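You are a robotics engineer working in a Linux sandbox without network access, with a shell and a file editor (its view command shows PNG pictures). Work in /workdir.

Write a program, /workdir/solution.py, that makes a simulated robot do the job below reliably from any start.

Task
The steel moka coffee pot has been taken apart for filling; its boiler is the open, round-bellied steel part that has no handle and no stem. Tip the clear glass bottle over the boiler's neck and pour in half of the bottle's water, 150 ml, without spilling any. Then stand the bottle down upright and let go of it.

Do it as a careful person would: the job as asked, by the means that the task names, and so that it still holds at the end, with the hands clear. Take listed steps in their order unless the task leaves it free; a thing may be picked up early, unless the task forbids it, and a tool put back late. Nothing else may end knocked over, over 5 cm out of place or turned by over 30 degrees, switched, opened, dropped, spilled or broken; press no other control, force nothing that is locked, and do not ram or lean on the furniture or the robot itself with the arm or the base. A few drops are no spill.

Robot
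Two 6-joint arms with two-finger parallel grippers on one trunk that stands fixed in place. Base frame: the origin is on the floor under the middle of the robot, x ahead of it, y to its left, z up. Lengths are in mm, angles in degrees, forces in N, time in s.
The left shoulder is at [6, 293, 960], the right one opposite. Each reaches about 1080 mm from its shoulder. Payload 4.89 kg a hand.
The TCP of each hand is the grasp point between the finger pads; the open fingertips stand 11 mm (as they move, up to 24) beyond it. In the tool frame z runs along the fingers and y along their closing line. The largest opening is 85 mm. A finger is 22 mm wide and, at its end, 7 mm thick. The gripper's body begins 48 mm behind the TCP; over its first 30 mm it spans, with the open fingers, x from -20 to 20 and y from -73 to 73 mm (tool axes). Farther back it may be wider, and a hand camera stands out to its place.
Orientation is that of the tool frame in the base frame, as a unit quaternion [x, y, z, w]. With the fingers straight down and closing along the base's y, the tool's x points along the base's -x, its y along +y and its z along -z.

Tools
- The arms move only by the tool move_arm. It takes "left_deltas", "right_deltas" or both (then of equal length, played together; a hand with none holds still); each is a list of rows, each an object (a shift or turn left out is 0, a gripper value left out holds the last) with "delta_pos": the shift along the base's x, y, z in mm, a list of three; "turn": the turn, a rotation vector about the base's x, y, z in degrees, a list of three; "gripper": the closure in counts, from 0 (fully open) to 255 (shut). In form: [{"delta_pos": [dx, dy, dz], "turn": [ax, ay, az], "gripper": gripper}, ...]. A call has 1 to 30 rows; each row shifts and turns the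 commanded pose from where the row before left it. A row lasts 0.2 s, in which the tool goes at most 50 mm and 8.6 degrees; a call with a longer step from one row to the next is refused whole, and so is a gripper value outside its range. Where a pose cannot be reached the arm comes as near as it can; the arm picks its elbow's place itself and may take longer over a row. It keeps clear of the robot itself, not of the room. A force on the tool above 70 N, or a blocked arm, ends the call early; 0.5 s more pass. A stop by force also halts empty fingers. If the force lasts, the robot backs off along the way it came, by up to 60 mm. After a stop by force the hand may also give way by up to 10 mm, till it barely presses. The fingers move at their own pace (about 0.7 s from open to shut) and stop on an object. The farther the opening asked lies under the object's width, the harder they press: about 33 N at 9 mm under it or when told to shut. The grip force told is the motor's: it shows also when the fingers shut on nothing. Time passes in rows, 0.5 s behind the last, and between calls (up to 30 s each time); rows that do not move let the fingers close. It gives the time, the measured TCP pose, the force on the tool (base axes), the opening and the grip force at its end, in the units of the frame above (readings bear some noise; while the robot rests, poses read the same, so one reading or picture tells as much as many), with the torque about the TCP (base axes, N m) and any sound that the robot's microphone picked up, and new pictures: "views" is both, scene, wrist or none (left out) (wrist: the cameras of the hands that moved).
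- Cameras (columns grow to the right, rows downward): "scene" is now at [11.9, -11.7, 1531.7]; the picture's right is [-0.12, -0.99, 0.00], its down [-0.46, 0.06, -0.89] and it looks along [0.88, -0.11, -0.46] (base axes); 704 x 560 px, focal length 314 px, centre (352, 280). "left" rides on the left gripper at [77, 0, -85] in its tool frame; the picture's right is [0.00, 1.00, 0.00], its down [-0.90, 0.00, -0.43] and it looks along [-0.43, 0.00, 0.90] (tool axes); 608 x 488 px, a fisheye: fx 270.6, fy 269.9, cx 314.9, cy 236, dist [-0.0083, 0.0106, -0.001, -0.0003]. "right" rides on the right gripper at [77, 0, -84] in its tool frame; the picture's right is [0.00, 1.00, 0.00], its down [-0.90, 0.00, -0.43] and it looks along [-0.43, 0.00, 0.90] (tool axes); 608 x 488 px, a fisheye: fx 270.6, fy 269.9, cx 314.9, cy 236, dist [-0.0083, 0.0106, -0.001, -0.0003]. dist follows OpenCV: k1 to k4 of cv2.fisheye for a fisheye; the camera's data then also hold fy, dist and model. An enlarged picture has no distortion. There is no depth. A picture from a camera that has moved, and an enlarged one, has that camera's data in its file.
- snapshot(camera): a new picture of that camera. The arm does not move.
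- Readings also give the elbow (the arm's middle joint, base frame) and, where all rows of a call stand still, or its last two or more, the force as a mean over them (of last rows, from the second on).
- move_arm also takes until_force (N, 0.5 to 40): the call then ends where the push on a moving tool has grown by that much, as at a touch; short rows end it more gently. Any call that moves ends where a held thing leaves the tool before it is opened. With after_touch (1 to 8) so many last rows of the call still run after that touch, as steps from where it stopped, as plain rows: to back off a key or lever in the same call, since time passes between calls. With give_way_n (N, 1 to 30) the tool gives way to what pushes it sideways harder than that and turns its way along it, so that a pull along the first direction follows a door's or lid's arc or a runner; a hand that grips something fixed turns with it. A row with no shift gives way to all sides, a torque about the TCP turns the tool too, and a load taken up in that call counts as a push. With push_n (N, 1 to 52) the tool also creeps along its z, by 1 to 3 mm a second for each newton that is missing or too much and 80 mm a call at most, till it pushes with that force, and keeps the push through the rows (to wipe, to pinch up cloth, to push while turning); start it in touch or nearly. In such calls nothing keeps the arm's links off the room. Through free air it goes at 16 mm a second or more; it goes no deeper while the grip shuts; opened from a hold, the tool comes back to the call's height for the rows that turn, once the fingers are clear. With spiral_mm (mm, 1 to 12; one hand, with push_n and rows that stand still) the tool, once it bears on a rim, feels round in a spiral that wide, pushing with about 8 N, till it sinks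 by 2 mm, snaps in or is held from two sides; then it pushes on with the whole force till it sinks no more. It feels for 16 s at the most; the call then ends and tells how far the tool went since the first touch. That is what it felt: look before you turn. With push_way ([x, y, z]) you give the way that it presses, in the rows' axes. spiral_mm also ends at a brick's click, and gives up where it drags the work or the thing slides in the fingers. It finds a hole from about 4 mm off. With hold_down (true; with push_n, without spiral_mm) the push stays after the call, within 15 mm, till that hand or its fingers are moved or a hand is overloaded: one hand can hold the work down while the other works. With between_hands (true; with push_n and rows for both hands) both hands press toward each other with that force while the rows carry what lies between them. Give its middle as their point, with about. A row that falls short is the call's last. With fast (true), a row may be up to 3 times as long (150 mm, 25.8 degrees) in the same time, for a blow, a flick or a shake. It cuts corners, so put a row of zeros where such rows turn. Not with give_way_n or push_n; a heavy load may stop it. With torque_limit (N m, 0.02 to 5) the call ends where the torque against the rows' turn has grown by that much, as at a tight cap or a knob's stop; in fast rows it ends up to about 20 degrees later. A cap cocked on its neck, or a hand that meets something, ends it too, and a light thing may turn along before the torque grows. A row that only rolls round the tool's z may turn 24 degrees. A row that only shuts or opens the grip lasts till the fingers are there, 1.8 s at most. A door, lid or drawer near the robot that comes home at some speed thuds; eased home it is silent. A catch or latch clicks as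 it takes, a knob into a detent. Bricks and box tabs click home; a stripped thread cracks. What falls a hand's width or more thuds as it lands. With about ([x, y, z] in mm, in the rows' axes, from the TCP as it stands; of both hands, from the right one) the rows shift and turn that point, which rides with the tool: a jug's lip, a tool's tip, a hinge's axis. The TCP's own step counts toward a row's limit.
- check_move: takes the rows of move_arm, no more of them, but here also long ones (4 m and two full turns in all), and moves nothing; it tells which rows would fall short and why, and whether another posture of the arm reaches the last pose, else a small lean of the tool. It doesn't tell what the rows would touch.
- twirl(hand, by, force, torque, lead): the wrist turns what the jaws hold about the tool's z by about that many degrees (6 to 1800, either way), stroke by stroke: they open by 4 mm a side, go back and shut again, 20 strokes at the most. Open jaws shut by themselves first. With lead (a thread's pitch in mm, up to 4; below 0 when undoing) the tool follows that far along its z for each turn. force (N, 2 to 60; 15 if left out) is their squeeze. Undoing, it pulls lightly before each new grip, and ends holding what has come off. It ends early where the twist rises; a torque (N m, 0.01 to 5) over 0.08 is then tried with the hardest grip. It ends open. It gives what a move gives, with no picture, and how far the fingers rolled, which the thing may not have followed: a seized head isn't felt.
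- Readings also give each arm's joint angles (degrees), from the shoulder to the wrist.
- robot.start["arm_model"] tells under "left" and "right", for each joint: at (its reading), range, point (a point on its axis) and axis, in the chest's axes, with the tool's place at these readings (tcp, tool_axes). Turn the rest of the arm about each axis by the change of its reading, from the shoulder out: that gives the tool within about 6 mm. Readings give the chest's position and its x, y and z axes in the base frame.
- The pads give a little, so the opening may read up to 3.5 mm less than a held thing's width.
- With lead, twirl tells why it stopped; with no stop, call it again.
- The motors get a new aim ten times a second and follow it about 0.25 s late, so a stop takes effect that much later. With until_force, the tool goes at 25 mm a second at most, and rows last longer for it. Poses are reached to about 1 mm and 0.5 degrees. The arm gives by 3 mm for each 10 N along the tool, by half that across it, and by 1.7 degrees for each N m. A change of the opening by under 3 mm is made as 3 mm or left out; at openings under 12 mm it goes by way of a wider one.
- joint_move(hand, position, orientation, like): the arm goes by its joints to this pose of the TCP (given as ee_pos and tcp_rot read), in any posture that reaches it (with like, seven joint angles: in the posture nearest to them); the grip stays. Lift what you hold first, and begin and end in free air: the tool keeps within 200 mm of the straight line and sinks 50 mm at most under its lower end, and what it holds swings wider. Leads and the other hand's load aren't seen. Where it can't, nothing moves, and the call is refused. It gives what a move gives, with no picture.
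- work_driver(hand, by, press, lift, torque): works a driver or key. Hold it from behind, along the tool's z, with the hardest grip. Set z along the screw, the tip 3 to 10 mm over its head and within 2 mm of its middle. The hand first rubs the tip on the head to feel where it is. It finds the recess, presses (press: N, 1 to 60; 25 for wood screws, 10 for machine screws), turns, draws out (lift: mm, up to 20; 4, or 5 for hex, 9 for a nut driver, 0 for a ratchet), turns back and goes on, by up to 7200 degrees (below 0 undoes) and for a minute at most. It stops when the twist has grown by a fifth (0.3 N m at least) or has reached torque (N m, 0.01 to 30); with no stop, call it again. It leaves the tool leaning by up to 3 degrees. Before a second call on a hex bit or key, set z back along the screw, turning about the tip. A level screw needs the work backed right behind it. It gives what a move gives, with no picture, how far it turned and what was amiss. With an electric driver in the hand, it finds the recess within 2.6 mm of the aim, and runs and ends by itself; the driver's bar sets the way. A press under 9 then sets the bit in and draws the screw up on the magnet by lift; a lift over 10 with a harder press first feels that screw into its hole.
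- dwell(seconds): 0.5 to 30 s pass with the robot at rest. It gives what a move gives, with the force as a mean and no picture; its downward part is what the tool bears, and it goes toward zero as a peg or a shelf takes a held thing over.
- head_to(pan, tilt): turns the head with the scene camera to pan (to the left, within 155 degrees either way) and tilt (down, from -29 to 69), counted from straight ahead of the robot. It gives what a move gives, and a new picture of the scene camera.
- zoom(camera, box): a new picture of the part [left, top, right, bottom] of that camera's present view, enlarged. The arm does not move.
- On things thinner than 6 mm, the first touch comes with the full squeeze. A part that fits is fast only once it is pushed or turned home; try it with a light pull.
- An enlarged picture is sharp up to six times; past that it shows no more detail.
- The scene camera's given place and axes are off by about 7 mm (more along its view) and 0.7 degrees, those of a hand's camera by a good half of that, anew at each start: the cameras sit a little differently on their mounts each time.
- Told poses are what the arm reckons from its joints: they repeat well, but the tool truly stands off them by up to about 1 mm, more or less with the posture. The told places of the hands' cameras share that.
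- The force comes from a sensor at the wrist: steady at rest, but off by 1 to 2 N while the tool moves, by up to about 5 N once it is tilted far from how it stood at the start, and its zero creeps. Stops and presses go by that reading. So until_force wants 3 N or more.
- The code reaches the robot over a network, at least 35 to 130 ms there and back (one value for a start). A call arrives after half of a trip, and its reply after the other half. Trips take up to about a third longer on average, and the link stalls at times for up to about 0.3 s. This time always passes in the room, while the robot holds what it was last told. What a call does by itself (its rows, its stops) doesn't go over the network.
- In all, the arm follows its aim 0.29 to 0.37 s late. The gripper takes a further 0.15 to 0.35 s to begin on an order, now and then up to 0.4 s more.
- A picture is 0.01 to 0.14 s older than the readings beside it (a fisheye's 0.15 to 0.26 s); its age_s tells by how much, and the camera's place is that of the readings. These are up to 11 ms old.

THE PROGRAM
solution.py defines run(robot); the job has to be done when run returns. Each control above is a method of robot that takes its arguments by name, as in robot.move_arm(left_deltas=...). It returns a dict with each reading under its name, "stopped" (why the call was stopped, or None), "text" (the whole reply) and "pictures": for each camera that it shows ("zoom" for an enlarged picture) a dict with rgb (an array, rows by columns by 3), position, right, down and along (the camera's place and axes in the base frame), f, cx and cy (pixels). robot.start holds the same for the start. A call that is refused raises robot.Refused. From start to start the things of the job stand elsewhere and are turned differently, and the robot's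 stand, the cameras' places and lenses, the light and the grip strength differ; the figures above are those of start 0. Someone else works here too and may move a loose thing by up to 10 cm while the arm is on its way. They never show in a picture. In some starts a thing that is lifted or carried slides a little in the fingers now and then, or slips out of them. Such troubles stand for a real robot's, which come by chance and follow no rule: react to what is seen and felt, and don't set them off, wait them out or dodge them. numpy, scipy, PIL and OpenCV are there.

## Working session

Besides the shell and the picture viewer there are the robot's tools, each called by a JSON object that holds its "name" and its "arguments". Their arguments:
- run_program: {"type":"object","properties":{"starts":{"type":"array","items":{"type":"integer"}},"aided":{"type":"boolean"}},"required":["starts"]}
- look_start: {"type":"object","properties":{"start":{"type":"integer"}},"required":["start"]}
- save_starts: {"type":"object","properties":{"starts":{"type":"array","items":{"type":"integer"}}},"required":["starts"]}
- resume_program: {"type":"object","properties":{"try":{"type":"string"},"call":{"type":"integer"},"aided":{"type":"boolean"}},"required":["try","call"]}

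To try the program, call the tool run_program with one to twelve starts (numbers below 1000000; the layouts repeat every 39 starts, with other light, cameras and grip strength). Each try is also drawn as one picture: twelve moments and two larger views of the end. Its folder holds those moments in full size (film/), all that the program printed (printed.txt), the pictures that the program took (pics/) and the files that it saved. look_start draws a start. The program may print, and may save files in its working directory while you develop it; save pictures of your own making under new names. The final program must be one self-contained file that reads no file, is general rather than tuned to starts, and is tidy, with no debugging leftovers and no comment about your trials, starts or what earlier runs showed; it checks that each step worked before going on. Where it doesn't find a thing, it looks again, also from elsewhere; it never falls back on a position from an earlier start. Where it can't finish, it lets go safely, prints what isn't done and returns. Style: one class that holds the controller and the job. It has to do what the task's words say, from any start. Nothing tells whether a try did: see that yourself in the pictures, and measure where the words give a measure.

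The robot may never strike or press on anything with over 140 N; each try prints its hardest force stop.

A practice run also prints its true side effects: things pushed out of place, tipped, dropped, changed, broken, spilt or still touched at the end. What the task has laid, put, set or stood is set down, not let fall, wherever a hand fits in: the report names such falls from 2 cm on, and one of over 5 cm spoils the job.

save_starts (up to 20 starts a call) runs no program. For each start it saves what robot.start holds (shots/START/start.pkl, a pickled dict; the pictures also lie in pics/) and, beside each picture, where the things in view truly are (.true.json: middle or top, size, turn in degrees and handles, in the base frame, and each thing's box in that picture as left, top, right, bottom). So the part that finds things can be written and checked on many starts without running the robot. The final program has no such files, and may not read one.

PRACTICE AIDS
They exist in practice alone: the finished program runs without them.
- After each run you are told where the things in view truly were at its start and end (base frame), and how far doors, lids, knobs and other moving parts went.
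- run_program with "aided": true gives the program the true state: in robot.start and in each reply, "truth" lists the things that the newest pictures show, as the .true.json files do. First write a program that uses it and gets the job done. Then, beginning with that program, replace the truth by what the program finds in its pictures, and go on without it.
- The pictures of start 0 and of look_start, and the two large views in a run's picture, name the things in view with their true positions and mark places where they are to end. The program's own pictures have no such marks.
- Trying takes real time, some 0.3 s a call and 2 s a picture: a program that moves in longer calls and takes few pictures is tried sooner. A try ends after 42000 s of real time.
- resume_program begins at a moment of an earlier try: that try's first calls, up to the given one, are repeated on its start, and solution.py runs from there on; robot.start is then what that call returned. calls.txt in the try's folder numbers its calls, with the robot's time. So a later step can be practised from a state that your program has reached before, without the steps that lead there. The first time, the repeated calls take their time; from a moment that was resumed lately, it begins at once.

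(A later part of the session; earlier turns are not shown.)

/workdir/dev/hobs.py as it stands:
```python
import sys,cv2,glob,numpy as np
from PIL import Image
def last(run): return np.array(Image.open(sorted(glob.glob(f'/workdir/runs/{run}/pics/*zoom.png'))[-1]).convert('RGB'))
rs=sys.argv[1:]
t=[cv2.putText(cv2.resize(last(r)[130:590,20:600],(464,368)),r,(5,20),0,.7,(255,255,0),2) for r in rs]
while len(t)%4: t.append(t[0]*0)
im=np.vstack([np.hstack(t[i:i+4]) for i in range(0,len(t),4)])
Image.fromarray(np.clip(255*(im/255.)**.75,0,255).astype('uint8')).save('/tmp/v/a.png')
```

{"name": "run_program", "arguments": {"starts": [39,40,41,42,43,44,45,46,47,48,49,51], "aided": true}}

```text
start 39: the program ran to its end; ended at 58 s after 37 calls; force stops 0; side effects: none; picture: runs/012_start39/film.png
truly, at the start (base frame, mm): soda flask middle [819.0, -115.0, 977.0], turned 23.0 degrees; moka pot middle [951.0, 45.0, 940.0], turned 27.0 degrees; espresso cup middle [665.0, -517.0, 1457.0], turned 105.0 degrees; espresso cup middle [669.0, -422.0, 1604.0], turned -170.0 degrees
truly, at the end (base frame, mm): soda flask middle [848.0, -115.0, 977.0], turned 25.0 degrees; moka pot middle [951.0, 45.0, 940.0], turned 27.0 degrees; hob one zone key middle [794.0, -20.0, 896.0], slid to -0.0 (shut 0.0, open 2.0); hob minus key middle [794.0, 80.0, 896.0], slid to -0.0 (shut 0.0, open 2.0); hob two zone key middle [794.0, -60.0, 896.0], slid to -0.0 (shut 0.0, open 2.0); hob power key middle [794.0, 120.0, 896.0], slid to -0.0 (shut 0.0, open 2.0); hob three zone key middle [794.0, -100.0, 896.0], slid to -0.0 (shut 0.0, open 2.0); hob four zone key middle [794.0, -140.0, 896.0], slid to -0.0 (shut 0.0, open 2.0); oven temperature dial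 middle [694.0, -80.0, 807.0], turned to 0.0 degrees (shut 0.0, open 260.0); oven mode dial middle [694.0, 260.0, 807.0], turned to 0.0 degrees (shut 0.0, open 270.0); espresso cup middle [665.0, -517.0, 1457.0], turned 105.0 degrees; open caddy middle [912.0, -400.0, 970.0], turned -170.0 degrees; espresso cup middle [669.0, -422.0, 1604.0], turned -170.0 degrees
truly, parts that move: hob power key slides from 0 (shut) to 2 (open) mm: -0 at the start, -0 to -0 on the way, -0 at the end; hob minus key slides from 0 (shut) to 2 (open) mm: -0 at the start, -0 to -0 on the way, -0 at the end; oven mode dial turns from 0 (shut) to 270 (open) degrees: 0 at the start, 0 to 0 on the way, 0 at the end; oven temperature dial turns from 0 (shut) to 260 (open) degrees: 0 at the start, 0 to 0 on the way, 0 at the end; hob plus key slides from 0 (shut) to 2 (open) mm: -0 at the start, -0 to -0 on the way, -0 at the end; hob one zone key slides from 0 (shut) to 2 (open) mm: -0 at the start, -0 to -0 on the way, -0 at the end; hob two zone key slides from 0 (shut) to 2 (open) mm: -0 at the start, -0 to -0 on the way, -0 at the end; hob three zone key slides from 0 (shut) to 2 (open) mm: 1.5 at the start, -0 to 1.5 on the way, -0 at the end
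layout 4 flow 70.0 lip 0
Done: poured 152 of 304 ml; the bottle stands upright.
rounds 1 fails []

start 40: the program ran to its end; ended at 59 s after 37 calls; force stops 0; side effects: none; picture: runs/012_start40/film.png
truly, at the start (base frame, mm): soda flask middle [830.0, -100.0, 977.0], turned 180.0 degrees; moka pot middle [957.0, 93.0, 940.0], turned -114.0 degrees; hob four zone key middle [794.0, -140.0, 896.0], slid to -0.0 (shut 0.0, open 2.0); ramekin middle [560.0, -535.0, 1442.0], turned 180.0 degrees; hob two zone key middle [794.0, -60.0, 896.0], slid to -0.0 (shut 0.0, open 2.0); radio volume dial middle [212.0, -503.0, 1269.0], turned to 0.0 degrees (shut 0.0, open 200.0); espresso cup middle [665.0, -517.0, 1457.0], turned 105.0 degrees; oven temperature dial middle [694.0, -80.0, 807.0], turned to -0.0 degrees (shut 0.0, open 260.0); teapot middle [409.0, -535.0, 1465.0], turned -20.0 degrees
truly, at the end (base frame, mm): soda flask middle [856.0, -102.0, 977.0], turned -180.0 degrees; moka pot middle [957.0, 93.0, 940.0], turned -114.0 degrees; hob minus key middle [794.0, 80.0, 896.0], slid to -0.0 (shut 0.0, open 2.0); hob power key middle [794.0, 120.0, 896.0], slid to -0.0 (shut 0.0, open 2.0); hob one zone key middle [794.0, -20.0, 896.0], slid to -0.0 (shut 0.0, open 2.0); hob two zone key middle [794.0, -60.0, 896.0], slid to -0.0 (shut 0.0, open 2.0); hob three zone key middle [794.0, -100.0, 896.0], slid to -0.0 (shut 0.0, open 2.0); hob four zone key middle [794.0, -140.0, 896.0], slid to -0.0 (shut 0.0, open 2.0); oven temperature dial middle [694.0, -80.0, 807.0], turned to -0.0 degrees (shut 0.0, open 260.0); oven mode dial middle [694.0, 260.0, 807.0], turned to -0.0 degrees (shut 0.0, open 270.0); ramekin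 middle [560.0, -535.0, 1442.0], turned 180.0 degrees; moka coffee basket middle [1050.0, 430.0, 930.0], turned 180.0 degrees; espresso cup middle [665.0, -517.0, 1457.0], turned 105.0 degrees; radio volume dial middle [212.0, -503.0, 1269.0], turned to 0.0 degrees (shut 0.0, open 200.0); moka pot lid middle [830.0, 491.0, 992.0], turned to -0.0 degrees (shut 0.0, open 105.0); teapot middle [409.0, -535.0, 1465.0], turned -20.0 degrees
truly, parts that move: hob four zone key slides from 0 (shut) to 2 (open) mm: -0 at the start, -0 to -0 on the way, -0 at the end; hob two zone key slides from 0 (shut) to 2 (open) mm: -0 at the start, -0 to -0 on the way, -0 at the end; radio volume dial turns from 0 (shut) to 200 (open) degrees: 0 at the start, 0 to 0 on the way, 0 at the end; oven temperature dial turns from 0 (shut) to 260 (open) degrees: -0 at the start, -0 to -0 on the way, -0 at the end; hob power key slides from 0 (shut) to 2 (open) mm: -0 at the start, -0 to -0 on the way, -0 at the end; hob minus key slides from 0 (shut) to 2 (open) mm: -0 at the start, -0 to -0 on the way, -0 at the end; oven mode dial turns from 0 (shut) to 270 (open) degrees: -0 at the start, -0 to -0 on the way, -0 at the end; hob plus key slides from 0 (shut) to 2 (open) mm: -0 at the start, -0 to -0 on the way, -0 at the end
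layout 17 flow 70.0 lip -12
Done: poured 148 of 300 ml; the bottle stands upright.
rounds 1 fails []

start 41: the program ran to its end; ended at 100 s after 63 calls; force stops 0; side effects: none; picture: runs/012_start41/film.png
truly, at the start (base frame, mm): soda flask middle [780.0, -100.0, 977.0], turned 180.0 degrees; moka pot middle [981.0, 92.0, 940.0], turned -49.0 degrees; hob four zone key middle [744.0, -140.0, 896.0], slid to -0.0 (shut 0.0, open 2.0); hob two zone key middle [744.0, -60.0, 896.0], slid to -0.0 (shut 0.0, open 2.0); ramekin middle [510.0, -535.0, 1442.0], turned 180.0 degrees; serving dish middle [700.0, -460.0, 918.0], turned 180.0 degrees; espresso cup middle [615.0, -517.0, 1457.0], turned 105.0 degrees; oven temperature dial middle [644.0, -80.0, 807.0], turned to 0.0 degrees (shut 0.0, open 260.0); open caddy middle [835.0, -400.0, 970.0], turned -170.0 degrees; hob plus key middle [744.0, 40.0, 896.0], slid to -0.0 (shut 0.0, open 2.0)
truly, at the end (base frame, mm): soda flask middle [805.0, -104.0, 977.0], turned -178.0 degrees; moka pot middle [981.0, 92.0, 940.0], turned -49.0 degrees; hob plus key middle [744.0, 40.0, 896.0], slid to -0.0 (shut 0.0, open 2.0); hob minus key middle [744.0, 80.0, 896.0], slid to -0.0 (shut 0.0, open 2.0); hob power key middle [744.0, 120.0, 896.0], slid to -0.0 (shut 0.0, open 2.0); hob two zone key middle [744.0, -60.0, 896.0], slid to -0.0 (shut 0.0, open 2.0); hob three zone key middle [744.0, -100.0, 896.0], slid to -0.0 (shut 0.0, open 2.0); hob four zone key middle [744.0, -140.0, 896.0], slid to -0.0 (shut 0.0, open 2.0); oven temperature dial middle [644.0, -80.0, 807.0], turned to 0.0 degrees (shut 0.0, open 260.0); oven mode dial middle [644.0, 260.0, 807.0], turned to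 0.0 degrees (shut 0.0, open 270.0); ramekin middle [510.0, -535.0, 1442.0], turned 180.0 degrees; moka coffee basket middle [1000.0, 430.0, 930.0], turned 180.0 degrees; serving dish middle [700.0, -460.0, 918.0], turned 180.0 degrees; espresso cup middle [615.0, -517.0, 1457.0], turned 105.0 degrees; open caddy middle [835.0, -400.0, 970.0], turned -170.0 degrees
truly, parts that move: hob four zone key slides from 0 (shut) to 2 (open) mm: -0 at the start, -0 to -0 on the way, -0 at the end; hob two zone key slides from 0 (shut) to 2 (open) mm: -0 at the start, -0 to -0 on the way, -0 at the end; oven temperature dial turns from 0 (shut) to 260 (open) degrees: 0 at the start, 0 to 0 on the way, 0 at the end; hob plus key slides from 0 (shut) to 2 (open) mm: -0 at the start, -0 to -0 on the way, -0 at the end; hob power key slides from 0 (shut) to 2 (open) mm: -0 at the start, -0 to -0 on the way, -0 at the end; hob minus key slides from 0 (shut) to 2 (open) mm: -0 at the start, -0 to -0 on the way, -0 at the end; oven mode dial turns from 0 (shut) to 270 (open) degrees: 0 at the start, 0 to 0 on the way, 0 at the end; hob one zone key slides from 0 (shut) to 2 (open) mm: -0 at the start, -0 to -0 on the way, -0 at the end
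layout 27 flow 40.0 lip -8
Done: poured 147 of 303 ml; the bottle stands upright.
rounds 2 fails []

start 42: the program ran to its end; ended at 65 s after 37 calls; force stops 0; side effects: none; picture: runs/012_start42/film.png
truly, at the start (base frame, mm): soda flask middle [780.0, -150.0, 977.0], turned 180.0 degrees; moka pot middle [948.0, 94.0, 940.0], turned -121.0 degrees; hob four zone key middle [744.0, -190.0, 896.0], slid to -0.0 (shut 0.0, open 2.0); hob two zone key middle [744.0, -110.0, 896.0], slid to -0.0 (shut 0.0, open 2.0); oven temperature dial middle [644.0, -130.0, 807.0], turned to -0.0 degrees (shut 0.0, open 260.0); serving dish middle [689.0, -510.0, 918.0], turned 180.0 degrees; open caddy middle [824.0, -450.0, 970.0], turned -170.0 degrees
truly, at the end (base frame, mm): soda flask middle [802.0, -151.0, 977.0], turned -180.0 degrees; moka pot middle [948.0, 94.0, 940.0], turned -121.0 degrees; hob power key middle [744.0, 70.0, 896.0], slid to -0.0 (shut 0.0, open 2.0); hob minus key middle [744.0, 30.0, 896.0], slid to -0.0 (shut 0.0, open 2.0); hob two zone key middle [744.0, -110.0, 896.0], slid to -0.0 (shut 0.0, open 2.0); hob three zone key middle [744.0, -150.0, 896.0], slid to -0.0 (shut 0.0, open 2.0); hob four zone key middle [744.0, -190.0, 896.0], slid to -0.0 (shut 0.0, open 2.0); oven mode dial middle [644.0, 210.0, 807.0], turned to 0.0 degrees (shut 0.0, open 270.0); moka coffee basket middle [1000.0, 380.0, 930.0], turned 180.0 degrees; oven temperature dial middle [644.0, -130.0, 807.0], turned to -0.0 degrees (shut 0.0, open 260.0); moka pot lid middle [780.0, 441.0, 992.0], turned to -0.0 degrees (shut 0.0, open 105.0); moka pot top middle [756.0, 440.0, 939.0], turned 180.0 degrees; serving dish middle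 [689.0, -510.0, 918.0], turned 180.0 degrees; open caddy middle [824.0, -450.0, 970.0], turned -170.0 degrees
truly, parts that move: hob four zone key slides from 0 (shut) to 2 (open) mm: -0 at the start, -0 to -0 on the way, -0 at the end; hob two zone key slides from 0 (shut) to 2 (open) mm: -0 at the start, -0 to -0 on the way, -0 at the end; oven temperature dial turns from 0 (shut) to 260 (open) degrees: -0 at the start, -0 to -0 on the way, -0 at the end; hob power key slides from 0 (shut) to 2 (open) mm: -0 at the start, -0 to -0 on the way, -0 at the end; hob minus key slides from 0 (shut) to 2 (open) mm: -0 at the start, -0 to -0 on the way, -0 at the end; oven mode dial turns from 0 (shut) to 270 (open) degrees: 0 at the start, 0 to 0 on the way, 0 at the end; moka pot lid turns from 0 (shut) to 105 (open) degrees: -0 at the start, -0 to -0 on the way, -0 at the end; hob plus key slides from 0 (shut) to 2 (open) mm: -0 at the start, -0 to -0 on the way, -0 at the end
layout 10 flow 40.0 lip 4
Done: poured 149 of 301 ml; the bottle stands upright.
rounds 1 fails []

start 43: the program ran to its end; ended at 63 s after 37 calls; force stops 0; side effects: none; picture: runs/012_start43/film.png
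truly, at the start (base frame, mm): soda flask middle [780.0, -150.0, 977.0], turned 180.0 degrees; moka pot middle [871.0, 117.0, 940.0], turned 149.0 degrees; hob four zone key middle [744.0, -190.0, 896.0], slid to -0.0 (shut 0.0, open 2.0); hob two zone key middle [744.0, -110.0, 896.0], slid to -0.0 (shut 0.0, open 2.0); hob one zone key middle [744.0, -70.0, 896.0], slid to -0.0 (shut 0.0, open 2.0); oven temperature dial middle [644.0, -130.0, 807.0], turned to -0.0 degrees (shut 0.0, open 260.0); serving dish middle [713.0, -510.0, 918.0], turned 180.0 degrees
truly, at the end (base frame, mm): soda flask middle [800.0, -150.0, 977.0], turned 180.0 degrees; moka pot middle [871.0, 117.0, 940.0], turned 149.0 degrees; hob power key middle [744.0, 70.0, 896.0], slid to -0.0 (shut 0.0, open 2.0); hob minus key middle [744.0, 30.0, 896.0], slid to -0.0 (shut 0.0, open 2.0); hob plus key middle [744.0, -10.0, 896.0], slid to -0.0 (shut 0.0, open 2.0); hob one zone key middle [744.0, -70.0, 896.0], slid to -0.0 (shut 0.0, open 2.0); hob two zone key middle [744.0, -110.0, 896.0], slid to -0.0 (shut 0.0, open 2.0); hob three zone key middle [744.0, -150.0, 896.0], slid to -0.0 (shut 0.0, open 2.0); oven mode dial middle [644.0, 210.0, 807.0], turned to 0.0 degrees (shut 0.0, open 270.0); hob four zone key middle [744.0, -190.0, 896.0], slid to -0.0 (shut 0.0, open 2.0); moka pot lid middle [780.0, 441.0, 992.0], turned to -0.0 degrees (shut 0.0, open 105.0); moka coffee basket middle [1000.0, 380.0, 930.0], turned 180.0 degrees; moka pot top middle [756.0, 440.0, 939.0], turned 180.0 degrees; oven temperature dial middle [644.0, -130.0, 807.0], turned to -0.0 degrees (shut 0.0, open 260.0); espresso cup middle [615.0, -567.0, 1457.0], turned 105.0 degrees; serving dish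 middle [713.0, -510.0, 918.0], turned 180.0 degrees
truly, parts that move: hob four zone key slides from 0 (shut) to 2 (open) mm: -0 at the start, -0 to -0 on the way, -0 at the end; hob two zone key slides from 0 (shut) to 2 (open) mm: -0 at the start, -0 to -0 on the way, -0 at the end; hob one zone key slides from 0 (shut) to 2 (open) mm: -0 at the start, -0 to -0 on the way, -0 at the end; oven temperature dial turns from 0 (shut) to 260 (open) degrees: -0 at the start, -0 to -0 on the way, -0 at the end; hob power key slides from 0 (shut) to 2 (open) mm: -0 at the start, -0 to -0 on the way, -0 at the end; hob minus key slides from 0 (shut) to 2 (open) mm: -0 at the start, -0 to -0 on the way, -0 at the end; oven mode dial turns from 0 (shut) to 270 (open) degrees: 0 at the start, 0 to 0 on the way, 0 at the end; moka pot lid turns from 0 (shut) to 105 (open) degrees: -0 at the start, -0 to -0 on the way, -0 at the end
layout 2 flow 40.0 lip 4
Done: poured 148 of 303 ml; the bottle stands upright.
rounds 1 fails []

start 44: the program ran to its end; ended at 63 s after 37 calls; force stops 0; side effects: none; picture: runs/012_start44/film.png
truly, at the start (base frame, mm): soda flask middle [780.0, -200.0, 977.0], turned 180.0 degrees; moka pot middle [844.0, -18.0, 940.0], turned -106.0 degrees; hob four zone key middle [744.0, -240.0, 896.0], slid to -0.0 (shut 0.0, open 2.0); hob two zone key middle [744.0, -160.0, 896.0], slid to -0.0 (shut 0.0, open 2.0); hob one zone key middle [744.0, -120.0, 896.0], slid to -0.0 (shut 0.0, open 2.0)
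truly, at the end (base frame, mm): soda flask middle [803.0, -200.0, 977.0], turned -179.0 degrees; moka pot middle [844.0, -18.0, 940.0], turned -106.0 degrees; hob minus key middle [744.0, -20.0, 896.0], slid to -0.0 (shut 0.0, open 2.0); hob plus key middle [744.0, -60.0, 896.0], slid to -0.0 (shut 0.0, open 2.0); hob power key middle [744.0, 20.0, 896.0], slid to -0.0 (shut 0.0, open 2.0); hob one zone key middle [744.0, -120.0, 896.0], slid to -0.0 (shut 0.0, open 2.0); hob two zone key middle [744.0, -160.0, 896.0], slid to -0.0 (shut 0.0, open 2.0); hob three zone key middle [744.0, -200.0, 896.0], slid to -0.0 (shut 0.0, open 2.0); hob four zone key middle [744.0, -240.0, 896.0], slid to -0.0 (shut 0.0, open 2.0); oven temperature dial middle [644.0, -180.0, 807.0], turned to 0.0 degrees (shut 0.0, open 260.0); oven mode dial middle [644.0, 160.0, 807.0], turned to -0.0 degrees (shut 0.0, open 270.0); ramekin middle [510.0, -635.0, 1442.0], turned 180.0 degrees; moka pot lid middle [780.0, 391.0, 992.0], turned to -0.0 degrees (shut 0.0, open 105.0); moka coffee basket middle [1000.0, 330.0, 930.0], turned 180.0 degrees; espresso cup middle [615.0, -617.0, 1457.0], turned 105.0 degrees
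truly, parts that move: hob four zone key slides from 0 (shut) to 2 (open) mm: -0 at the start, -0 to -0 on the way, -0 at the end; hob two zone key slides from 0 (shut) to 2 (open) mm: -0 at the start, -0 to -0 on the way, -0 at the end; hob one zone key slides from 0 (shut) to 2 (open) mm: -0 at the start, -0 to -0 on the way, -0 at the end; oven mode dial turns from 0 (shut) to 270 (open) degrees: -0 at the start, -0 to -0 on the way, -0 at the end; moka pot lid turns from 0 (shut) to 105 (open) degrees: -0 at the start, -0 to -0 on the way, -0 at the end; oven temperature dial turns from 0 (shut) to 260 (open) degrees: 0 at the start, 0 to 0 on the way, 0 at the end; hob power key slides from 0 (shut) to 2 (open) mm: -0 at the start, -0 to -0 on the way, -0 at the end; hob minus key slides from 0 (shut) to 2 (open) mm: -0 at the start, -0 to -0 on the way, -0 at the end
layout 14 flow 40.0 lip 4
Done: poured 152 of 303 ml; the bottle stands upright.
rounds 1 fails []

start 45: the program ran to its end; ended at 59 s after 37 calls; force stops 0; side effects: none; picture: runs/012_start45/film.png
truly, at the start (base frame, mm): soda flask middle [780.0, -150.0, 977.0], turned 180.0 degrees; moka pot middle [861.0, 117.0, 940.0], turned 90.0 degrees
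truly, at the end (base frame, mm): soda flask middle [801.0, -150.0, 977.0], turned -180.0 degrees; moka pot middle [861.0, 117.0, 940.0], turned 90.0 degrees; hob power key middle [744.0, 70.0, 896.0], slid to -0.0 (shut 0.0, open 2.0); hob minus key middle [744.0, 30.0, 896.0], slid to -0.0 (shut 0.0, open 2.0); hob one zone key middle [744.0, -70.0, 896.0], slid to -0.0 (shut 0.0, open 2.0); hob two zone key middle [744.0, -110.0, 896.0], slid to -0.0 (shut 0.0, open 2.0); oven mode dial middle [644.0, 210.0, 807.0], turned to 0.0 degrees (shut 0.0, open 270.0); moka pot lid middle [779.0, 441.0, 992.0], turned to -0.0 degrees (shut 0.0, open 105.0); moka coffee basket middle [1000.0, 380.0, 930.0], turned 180.0 degrees; moka pot top middle [755.0, 440.0, 939.0], turned -180.0 degrees; oven temperature dial middle [644.0, -130.0, 807.0], turned to -0.0 degrees (shut 0.0, open 260.0)
truly, parts that move: oven mode dial turns from 0 (shut) to 270 (open) degrees: 0 at the start, 0 to 0 on the way, 0 at the end; hob one zone key slides from 0 (shut) to 2 (open) mm: -0 at the start, -0 to -0 on the way, -0 at the end; hob two zone key slides from 0 (shut) to 2 (open) mm: -0 at the start, -0 to -0 on the way, -0 at the end; moka pot lid turns from 0 (shut) to 105 (open) degrees: -0 at the start, -0 to -0 on the way, -0 at the end; oven temperature dial turns from 0 (shut) to 260 (open) degrees: -0 at the start, -0 to -0 on the way, -0 at the end; hob power key slides from 0 (shut) to 2 (open) mm: -0 at the start, -0 to -0 on the way, -0 at the end; hob minus key slides from 0 (shut) to 2 (open) mm: -0 at the start, -0 to -0 on the way, -0 at the end; hob plus key slides from 0 (shut) to 2 (open) mm: -0 at the start, -0 to -0 on the way, -0 at the end
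layout 4 flow 70.0 lip 0
Done: poured 148 of 303 ml; the bottle stands upright.
rounds 1 fails []

start 46: the program ran to its end; ended at 64 s after 37 calls; force stops 0; side effects: none; picture: runs/012_start46/film.png
truly, at the start (base frame, mm): soda flask middle [780.0, -200.0, 977.0], turned 180.0 degrees; moka pot middle [968.0, 127.0, 940.0], turned -16.0 degrees
truly, at the end (base frame, mm): soda flask middle [805.0, -202.0, 977.0], turned 178.0 degrees; moka pot middle [968.0, 127.0, 940.0], turned -15.0 degrees; moka coffee basket middle [1000.0, 330.0, 930.0], turned 180.0 degrees; moka pot lid middle [779.0, 391.0, 992.0], turned to -0.0 degrees (shut 0.0, open 105.0); oven mode dial middle [644.0, 160.0, 807.0], turned to -0.0 degrees (shut 0.0, open 270.0); moka pot top middle [755.0, 390.0, 939.0], turned -180.0 degrees; oven temperature dial middle [644.0, -180.0, 807.0], turned to -0.0 degrees (shut 0.0, open 260.0)
truly, parts that move: oven mode dial turns from 0 (shut) to 270 (open) degrees: -0 at the start, -0 to -0 on the way, -0 at the end; moka pot lid turns from 0 (shut) to 105 (open) degrees: -0 at the start, -0 to -0 on the way, -0 at the end; oven temperature dial turns from 0 (shut) to 260 (open) degrees: -0 at the start, -0 to -0 on the way, -0 at the end; hob power key slides from 0 (shut) to 2 (open) mm: -0 at the start, -0 to -0 on the way, -0 at the end; hob minus key slides from 0 (shut) to 2 (open) mm: -0 at the start, -0 to -0 on the way, -0 at the end; hob plus key slides from 0 (shut) to 2 (open) mm: -0 at the start, -0 to -0 on the way, -0 at the end; hob one zone key slides from 0 (shut) to 2 (open) mm: -0 at the start, -0 to -0 on the way, -0 at the end; hob two zone key slides from 0 (shut) to 2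 (open) mm: -0 at the start, -0 to -0 on the way, -0 at the end
layout 12 flow 70.0 lip 0
Done: poured 153 of 302 ml; the bottle stands upright.
rounds 1 fails []

start 47: the program ran to its end; ended at 65 s after 41 calls; force stops 0; side effects: none; picture: runs/012_start47/film.png
truly, at the start (base frame, mm): soda flask middle [780.0, -150.0, 977.0], turned 180.0 degrees; moka pot middle [953.0, 132.0, 940.0], turned -33.0 degrees; hob four zone key middle [744.0, -190.0, 896.0], slid to -0.0 (shut 0.0, open 2.0); hob two zone key middle [744.0, -110.0, 896.0], slid to -0.0 (shut 0.0, open 2.0); hob one zone key middle [744.0, -70.0, 896.0], slid to -0.0 (shut 0.0, open 2.0); oven temperature dial middle [644.0, -130.0, 807.0], turned to 0.0 degrees (shut 0.0, open 260.0); serving dish middle [697.0, -510.0, 918.0], turned 180.0 degrees; espresso cup middle [615.0, -567.0, 1457.0], turned 105.0 degrees
truly, at the end (base frame, mm): soda flask middle [803.0, -150.0, 977.0], turned -179.0 degrees; moka pot middle [953.0, 132.0, 940.0], turned -33.0 degrees; hob power key middle [744.0, 70.0, 896.0], slid to -0.0 (shut 0.0, open 2.0); hob minus key middle [744.0, 30.0, 896.0], slid to -0.0 (shut 0.0, open 2.0); hob plus key middle [744.0, -10.0, 896.0], slid to -0.0 (shut 0.0, open 2.0); hob one zone key middle [744.0, -70.0, 896.0], slid to -0.0 (shut 0.0, open 2.0); hob two zone key middle [744.0, -110.0, 896.0], slid to -0.0 (shut 0.0, open 2.0); hob three zone key middle [744.0, -150.0, 896.0], slid to -0.0 (shut 0.0, open 2.0); hob four zone key middle [744.0, -190.0, 896.0], slid to -0.0 (shut 0.0, open 2.0); moka coffee basket middle [1000.0, 380.0, 930.0], turned 180.0 degrees; oven mode dial middle [644.0, 210.0, 807.0], turned to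 0.0 degrees (shut 0.0, open 270.0); moka pot lid middle [780.0, 441.0, 992.0], turned to -0.0 degrees (shut 0.0, open 105.0); moka pot top middle [756.0, 440.0, 939.0], turned 180.0 degrees; oven temperature dial middle [644.0, -130.0, 807.0], turned to 0.0 degrees (shut 0.0, open 260.0); serving dish middle [697.0, -510.0, 918.0], turned 180.0 degrees; espresso cup middle [615.0, -567.0, 1457.0], turned 105.0 degrees
truly, parts that move: hob four zone key slides from 0 (shut) to 2 (open) mm: -0 at the start, -0 to -0 on the way, -0 at the end; hob two zone key slides from 0 (shut) to 2 (open) mm: -0 at the start, -0 to -0 on the way, -0 at the end; hob one zone key slides from 0 (shut) to 2 (open) mm: -0 at the start, -0 to -0 on the way, -0 at the end; oven temperature dial turns from 0 (shut) to 260 (open) degrees: 0 at the start, 0 to 0 on the way, 0 at the end; hob power key slides from 0 (shut) to 2 (open) mm: -0 at the start, -0 to -0 on the way, -0 at the end; hob minus key slides from 0 (shut) to 2 (open) mm: -0 at the start, -0 to -0 on the way, -0 at the end; oven mode dial turns from 0 (shut) to 270 (open) degrees: 0 at the start, 0 to 0 on the way, 0 at the end; moka pot lid turns from 0 (shut) to 105 (open) degrees: -0 at the start, -0 to -0 on the way, -0 at the end
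layout 17 flow 70.0 lip -12
Done: poured 153 of 302 ml; the bottle stands upright.
rounds 1 fails []

start 48: the program ran to its end; ended at 65 s after 39 calls; force stops 0; side effects: none; picture: runs/012_start48/film.png
truly, at the start (base frame, mm): soda flask middle [780.0, -200.0, 977.0], turned 180.0 degrees; moka pot middle [898.0, 105.0, 940.0], turned 86.0 degrees
truly, at the end (base frame, mm): soda flask middle [802.0, -195.0, 977.0], turned -179.0 degrees; moka pot middle [898.0, 105.0, 940.0], turned 86.0 degrees; hob power key middle [744.0, 20.0, 896.0], slid to -0.0 (shut 0.0, open 2.0); hob minus key middle [744.0, -20.0, 896.0], slid to -0.0 (shut 0.0, open 2.0); moka pot lid middle [780.0, 391.0, 992.0], turned to -0.0 degrees (shut 0.0, open 105.0); moka coffee basket middle [1000.0, 330.0, 930.0], turned 180.0 degrees; oven mode dial middle [644.0, 160.0, 807.0], turned to -0.0 degrees (shut 0.0, open 270.0); moka pot top middle [756.0, 390.0, 939.0], turned 180.0 degrees; oven temperature dial middle [644.0, -180.0, 807.0], turned to -0.0 degrees (shut 0.0, open 260.0)
truly, parts that move: oven mode dial turns from 0 (shut) to 270 (open) degrees: -0 at the start, -0 to -0 on the way, -0 at the end; moka pot lid turns from 0 (shut) to 105 (open) degrees: -0 at the start, -0 to -0 on the way, -0 at the end; oven temperature dial turns from 0 (shut) to 260 (open) degrees: -0 at the start, -0 to -0 on the way, -0 at the end; hob power key slides from 0 (shut) to 2 (open) mm: -0 at the start, -0 to -0 on the way, -0 at the end; hob minus key slides from 0 (shut) to 2 (open) mm: -0 at the start, -0 to -0 on the way, -0 at the end; hob plus key slides from 0 (shut) to 2 (open) mm: -0 at the start, -0 to -0 on the way, -0 at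 the end; hob one zone key slides from 0 (shut) to 2 (open) mm: -0 at the start, -0 to -0 on the way, -0 at the end; hob two zone key slides from 0 (shut) to 2 (open) mm: -0 at the start, -0 to -0 on the way, -0 at the end
layout 9 flow 70.0 lip -12
Done: poured 158 of 302 ml; the bottle stands upright.
rounds 1 fails []

start 49: the program ran to its end; ended at 61 s after 37 calls; force stops 0; side effects: none; picture: runs/012_start49/film.png
truly, at the start (base frame, mm): soda flask middle [780.0, -200.0, 977.0], turned 180.0 degrees; moka pot middle [944.0, 2.0, 940.0], turned 61.0 degrees; hob four zone key middle [744.0, -240.0, 896.0], slid to -0.0 (shut 0.0, open 2.0); ramekin middle [510.0, -635.0, 1442.0], turned 180.0 degrees; hob two zone key middle [744.0, -160.0, 896.0], slid to -0.0 (shut 0.0, open 2.0); espresso cup middle [615.0, -617.0, 1457.0], turned 105.0 degrees; hob one zone key middle [744.0, -120.0, 896.0], slid to -0.0 (shut 0.0, open 2.0); hob power key middle [744.0, 20.0, 896.0], slid to -0.0 (shut 0.0, open 2.0)
truly, at the end (base frame, mm): soda flask middle [797.0, -201.0, 977.0], turned 178.0 degrees; moka pot middle [944.0, 2.0, 940.0], turned 61.0 degrees; hob power key middle [744.0, 20.0, 896.0], slid to -0.0 (shut 0.0, open 2.0); hob one zone key middle [744.0, -120.0, 896.0], slid to -0.0 (shut 0.0, open 2.0); hob two zone key middle [744.0, -160.0, 896.0], slid to -0.0 (shut 0.0, open 2.0); hob three zone key middle [744.0, -200.0, 896.0], slid to -0.0 (shut 0.0, open 2.0); hob four zone key middle [744.0, -240.0, 896.0], slid to -0.0 (shut 0.0, open 2.0); oven temperature dial middle [644.0, -180.0, 807.0], turned to -0.0 degrees (shut 0.0, open 260.0); oven mode dial middle [644.0, 160.0, 807.0], turned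 to 0.0 degrees (shut 0.0, open 270.0); ramekin middle [510.0, -635.0, 1442.0], turned 180.0 degrees; moka coffee basket middle [1000.0, 330.0, 930.0], turned 180.0 degrees; moka pot lid middle [780.0, 391.0, 992.0], turned to -0.0 degrees (shut 0.0, open 105.0); espresso cup middle [615.0, -617.0, 1457.0], turned 105.0 degrees
truly, parts that move: hob four zone key slides from 0 (shut) to 2 (open) mm: -0 at the start, -0 to -0 on the way, -0 at the end; hob two zone key slides from 0 (shut) to 2 (open) mm: -0 at the start, -0 to -0 on the way, -0 at the end; hob one zone key slides from 0 (shut) to 2 (open) mm: -0 at the start, -0 to -0 on the way, -0 at the end; hob power key slides from 0 (shut) to 2 (open) mm: -0 at the start, -0 to -0 on the way, -0 at the end; oven mode dial turns from 0 (shut) to 270 (open) degrees: 0 at the start, 0 to 0 on the way, 0 at the end; hob minus key slides from 0 (shut) to 2 (open) mm: -0 at the start, -0 to -0 on the way, -0 at the end; moka pot lid turns from 0 (shut) to 105 (open) degrees: -0 at the start, -0 to -0 on the way, -0 at the end; oven temperature dial turns from 0 (shut) to 260 (open) degrees: -0 at the start, -0 to -0 on the way, -0 at the end
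layout 19 flow 40.0 lip -8
Done: poured 154 of 302 ml; the bottle stands upright.
rounds 1 fails []

start 51: the program ran to its end; ended at 71 s after 42 calls; force stops 0; side effects: none; picture: runs/012_start51/film.png
truly, at the start (base frame, mm): soda flask middle [780.0, -250.0, 977.0], turned 180.0 degrees; moka pot middle [996.0, 4.0, 940.0], turned 89.0 degrees
truly, at the end (base frame, mm): soda flask middle [806.0, -256.0, 977.0], turned 176.0 degrees; moka pot middle [996.0, 4.0, 940.0], turned 89.0 degrees; oven temperature dial middle [644.0, -230.0, 807.0], turned to 0.0 degrees (shut 0.0, open 260.0); oven mode dial middle [644.0, 110.0, 807.0], turned to 0.0 degrees (shut 0.0, open 270.0); moka coffee basket middle [1000.0, 280.0, 930.0], turned 180.0 degrees; moka pot lid middle [780.0, 341.0, 992.0], turned to -0.0 degrees (shut 0.0, open 105.0); moka pot top middle [756.0, 340.0, 939.0], turned 180.0 degrees
truly, parts that move: oven mode dial turns from 0 (shut) to 270 (open) degrees: 0 at the start, 0 to 0 on the way, 0 at the end; moka pot lid turns from 0 (shut) to 105 (open) degrees: -0 at the start, -0 to -0 on the way, -0 at the end; hob power key slides from 0 (shut) to 2 (open) mm: -0 at the start, -0 to -0 on the way, -0 at the end; hob minus key slides from 0 (shut) to 2 (open) mm: -0 at the start, -0 to -0 on the way, -0 at the end; hob plus key slides from 0 (shut) to 2 (open) mm: -0 at the start, -0 to -0 on the way, -0 at the end; hob one zone key slides from 0 (shut) to 2 (open) mm: -0 at the start, -0 to -0 on the way, -0 at the end; hob two zone key slides from 0 (shut) to 2 (open) mm: -0 at the start, -0 to -0 on the way, -0 at the end; hob three zone key slides from 0 (shut) to 2 (open) mm: 1.5 at the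 start, -0 to 1.5 on the way, -0 at the end
layout 18 flow 40.0 lip 4
Done: poured 155 of 302 ml; the bottle stands upright.
rounds 1 fails []
```

```bash
cd /workdir/dev; sed -i 's/last(r)\[130:590,20:600\],(464,368)/last(r),(480,480)/' hobs.py; python hobs.py 012_start{39,45,46,40,47,48,42,43,44,51,41,49}
```

```text
(no output)
```

View /tmp/v/a.png

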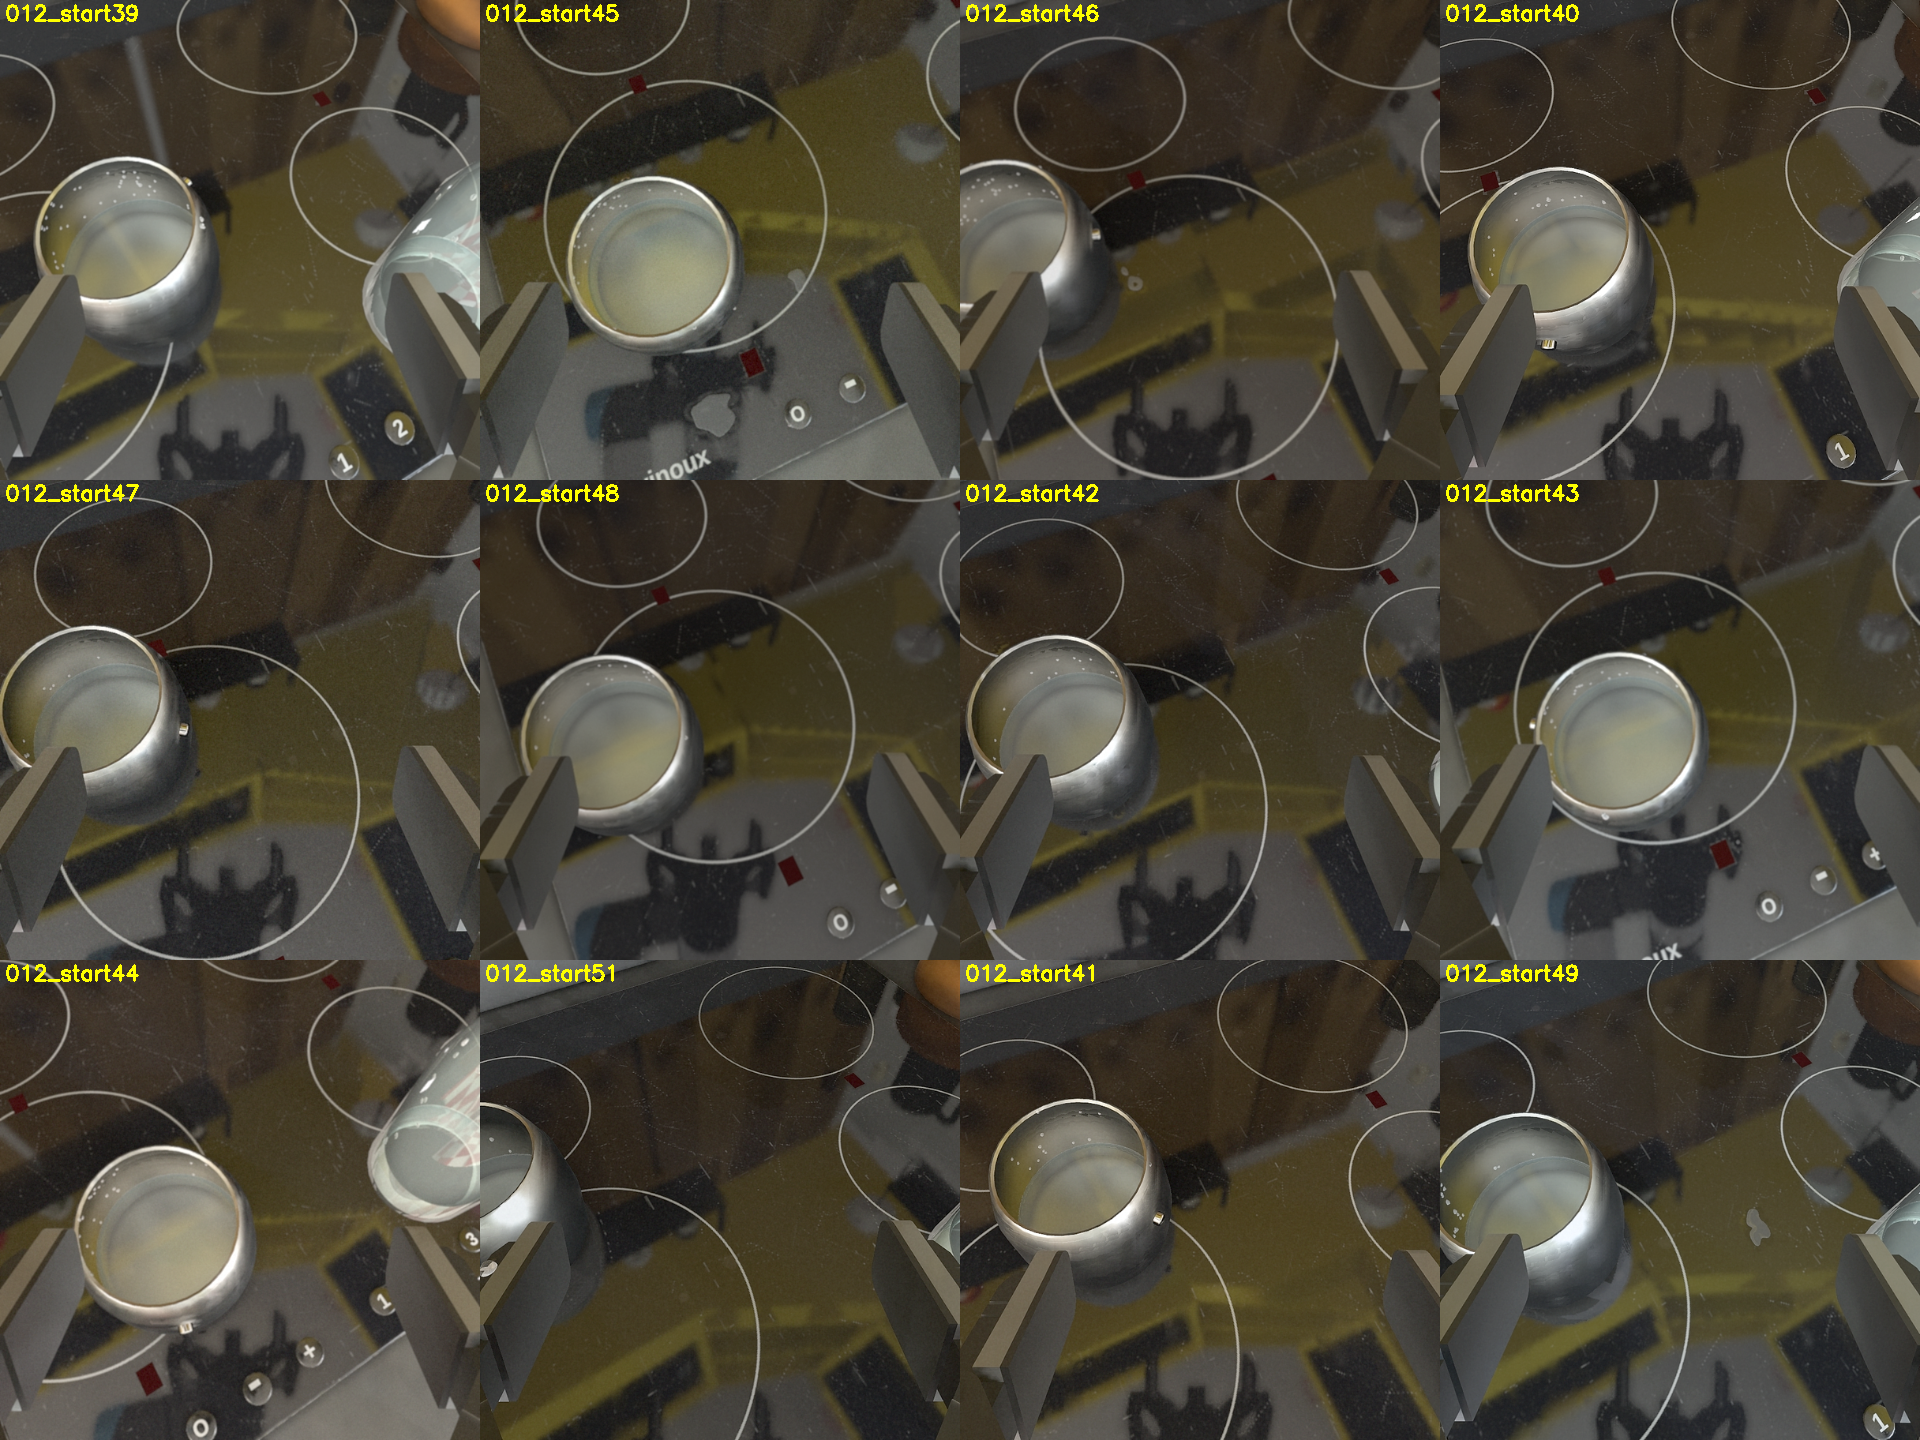

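```bash
cd /workdir/dev; cat > scan.py <<'EOF'
import sys,re,glob,numpy as np
np.set_printoptions(precision=2,suppress=True,linewidth=200)
S={}
def arr(s): return np.array(s.split(),float)
for run in sys.argv[1:]:
  for d in sorted(glob.glob(f'/workdir/runs/{run}_start*')):
    name=d.split('/')[-1]; ctx=''; prev=None; notes=[]
    for l in open(d+'/log.txt'):
        if l[0]=='>': ctx=l[2:].strip()
        if l[0]=='<': notes.append(l.strip())
        if 'stopped' in l and 'as much as was asked' not in l: notes.append(l.strip()[:200])
        m=re.match(r'\s+fit (\w+) #(\d+) \[(.*?)\] (\S+) ?(?:(err|true) \[(.*?)\])?(?: ?water (\d+))?',l)
        if not m: continue
        kind,i,v,mark,_,e,w=m.groups(); v=arr(v); mark=float(mark); e=arr(e) if e else None
        key=kind+('/survey' if ctx=='survey' and kind!='fingers' else '')
        if kind=='held':
            if e is not None: e=np.array([v[0]-e[0],v[1]-e[1],v[2]-81*np.sin(np.radians(v[3]))-e[2]])
            if prev is not None and abs(v[0]-prev)>2.5 and v[0]<prev: notes.append('slide %.0f@%s'%(prev-v[0],ctx))
            prev=v[0]
        S.setdefault(key,[]).append((mark,name+'#'+i,e))
        if e is not None and np.abs(e[:2]).max()>(20 if 'survey' in key else 7): notes.append('%s#%s err%s %.2f'%(key,i,e,mark))
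    if notes: print(name,'; '.join(notes))
for k,v in S.items():
    v.sort(key=lambda a:a[0]); E=np.array([a[2] for a in v if a[2] is not None])
    print(k,len(v),'median %.2f'%v[len(v)//2][0],[(a[0],a[1]) for a in v[:4]],*(('mean',E.mean(0),'sd',E.std(0),'max',np.abs(E).max(0)) if len(E) else ()))
EOF
python scan.py 008 011 012
```

```text
008_start15 slide 32@pour; slide 3@put_down
008_start17 slide 3@aim
008_start18 slide 5@put_down
008_start25 slide 4@put_down; < close_in False
011_start2 slide 4@aim
011_start3 slide 5@aim
011_start6 slide 4@put_down
011_start9 slide 3@aim; slide 4@aim; slide 9@put_down; slide 4@put_down
012_start41 slide 14@pour; slide 4@put_down; slide 5@put_down; slide 7@put_down
012_start46 slide 3@aim; slide 7@put_down
012_start49 slide 7@aim
012_start51 slide 4@aim; slide 8@put_down
fingers 214 median 0.52 [(0.46, '011_start7#0'), (0.46, '012_start48#0'), (0.46, '012_start48#2'), (0.47, '011_start1#0')]
standing/survey 42 median 0.73 [(0.67, '008_start24#0'), (0.69, '012_start48#0'), (0.7, '008_start22#0'), (0.7, '011_start11#9')] mean [-1.33  1.03  1.12] sd [2.72 2.37 2.01] max [8.6 5.4 6.8]
boiler/survey 42 median 0.65 [(0.55, '011_start7#0'), (0.56, '012_start46#0'), (0.58, '008_start24#0'), (0.59, '011_start1#0')] mean [ 2.55 -0.31 -3.39] sd [4.03 2.67 3.17] max [18.8  7.2  8.6]
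standing 172 median 0.66 [(0.49, '008_start25#13'), (0.55, '012_start47#13'), (0.58, '011_start8#15'), (0.59, '011_start8#3')] mean [ 0.02  0.03 -0.67] sd [1.   1.01 1.21] max [2.9 4.1 4.8]
held 280 median 0.51 [(0.37, '011_start11#6'), (0.38, '011_start11#5'), (0.39, '008_start16#6'), (0.39, '008_start21#5')] mean [-0.64 -0.29  0.4 ] sd [0.85 0.95 1.61] max [ 3.    3.2  10.93]
boiler 40 median 0.63 [(0.57, '008_start24#7'), (0.57, '011_start1#7'), (0.58, '011_start7#7'), (0.58, '012_start46#7')] mean [ 1.46  0.38 -1.87] sd [1.26 1.01 1.52] max [4.8 2.7 5.6]
neck 38 median 0.58 [(0.45, '008_start25#9'), (0.51, '011_start7#9'), (0.52, '011_start8#11'), (0.52, '012_start44#9')] mean [-1.   -0.62 -1.13] sd [0.71 0.73 0.97] max [2.7 2.  2.9]
```

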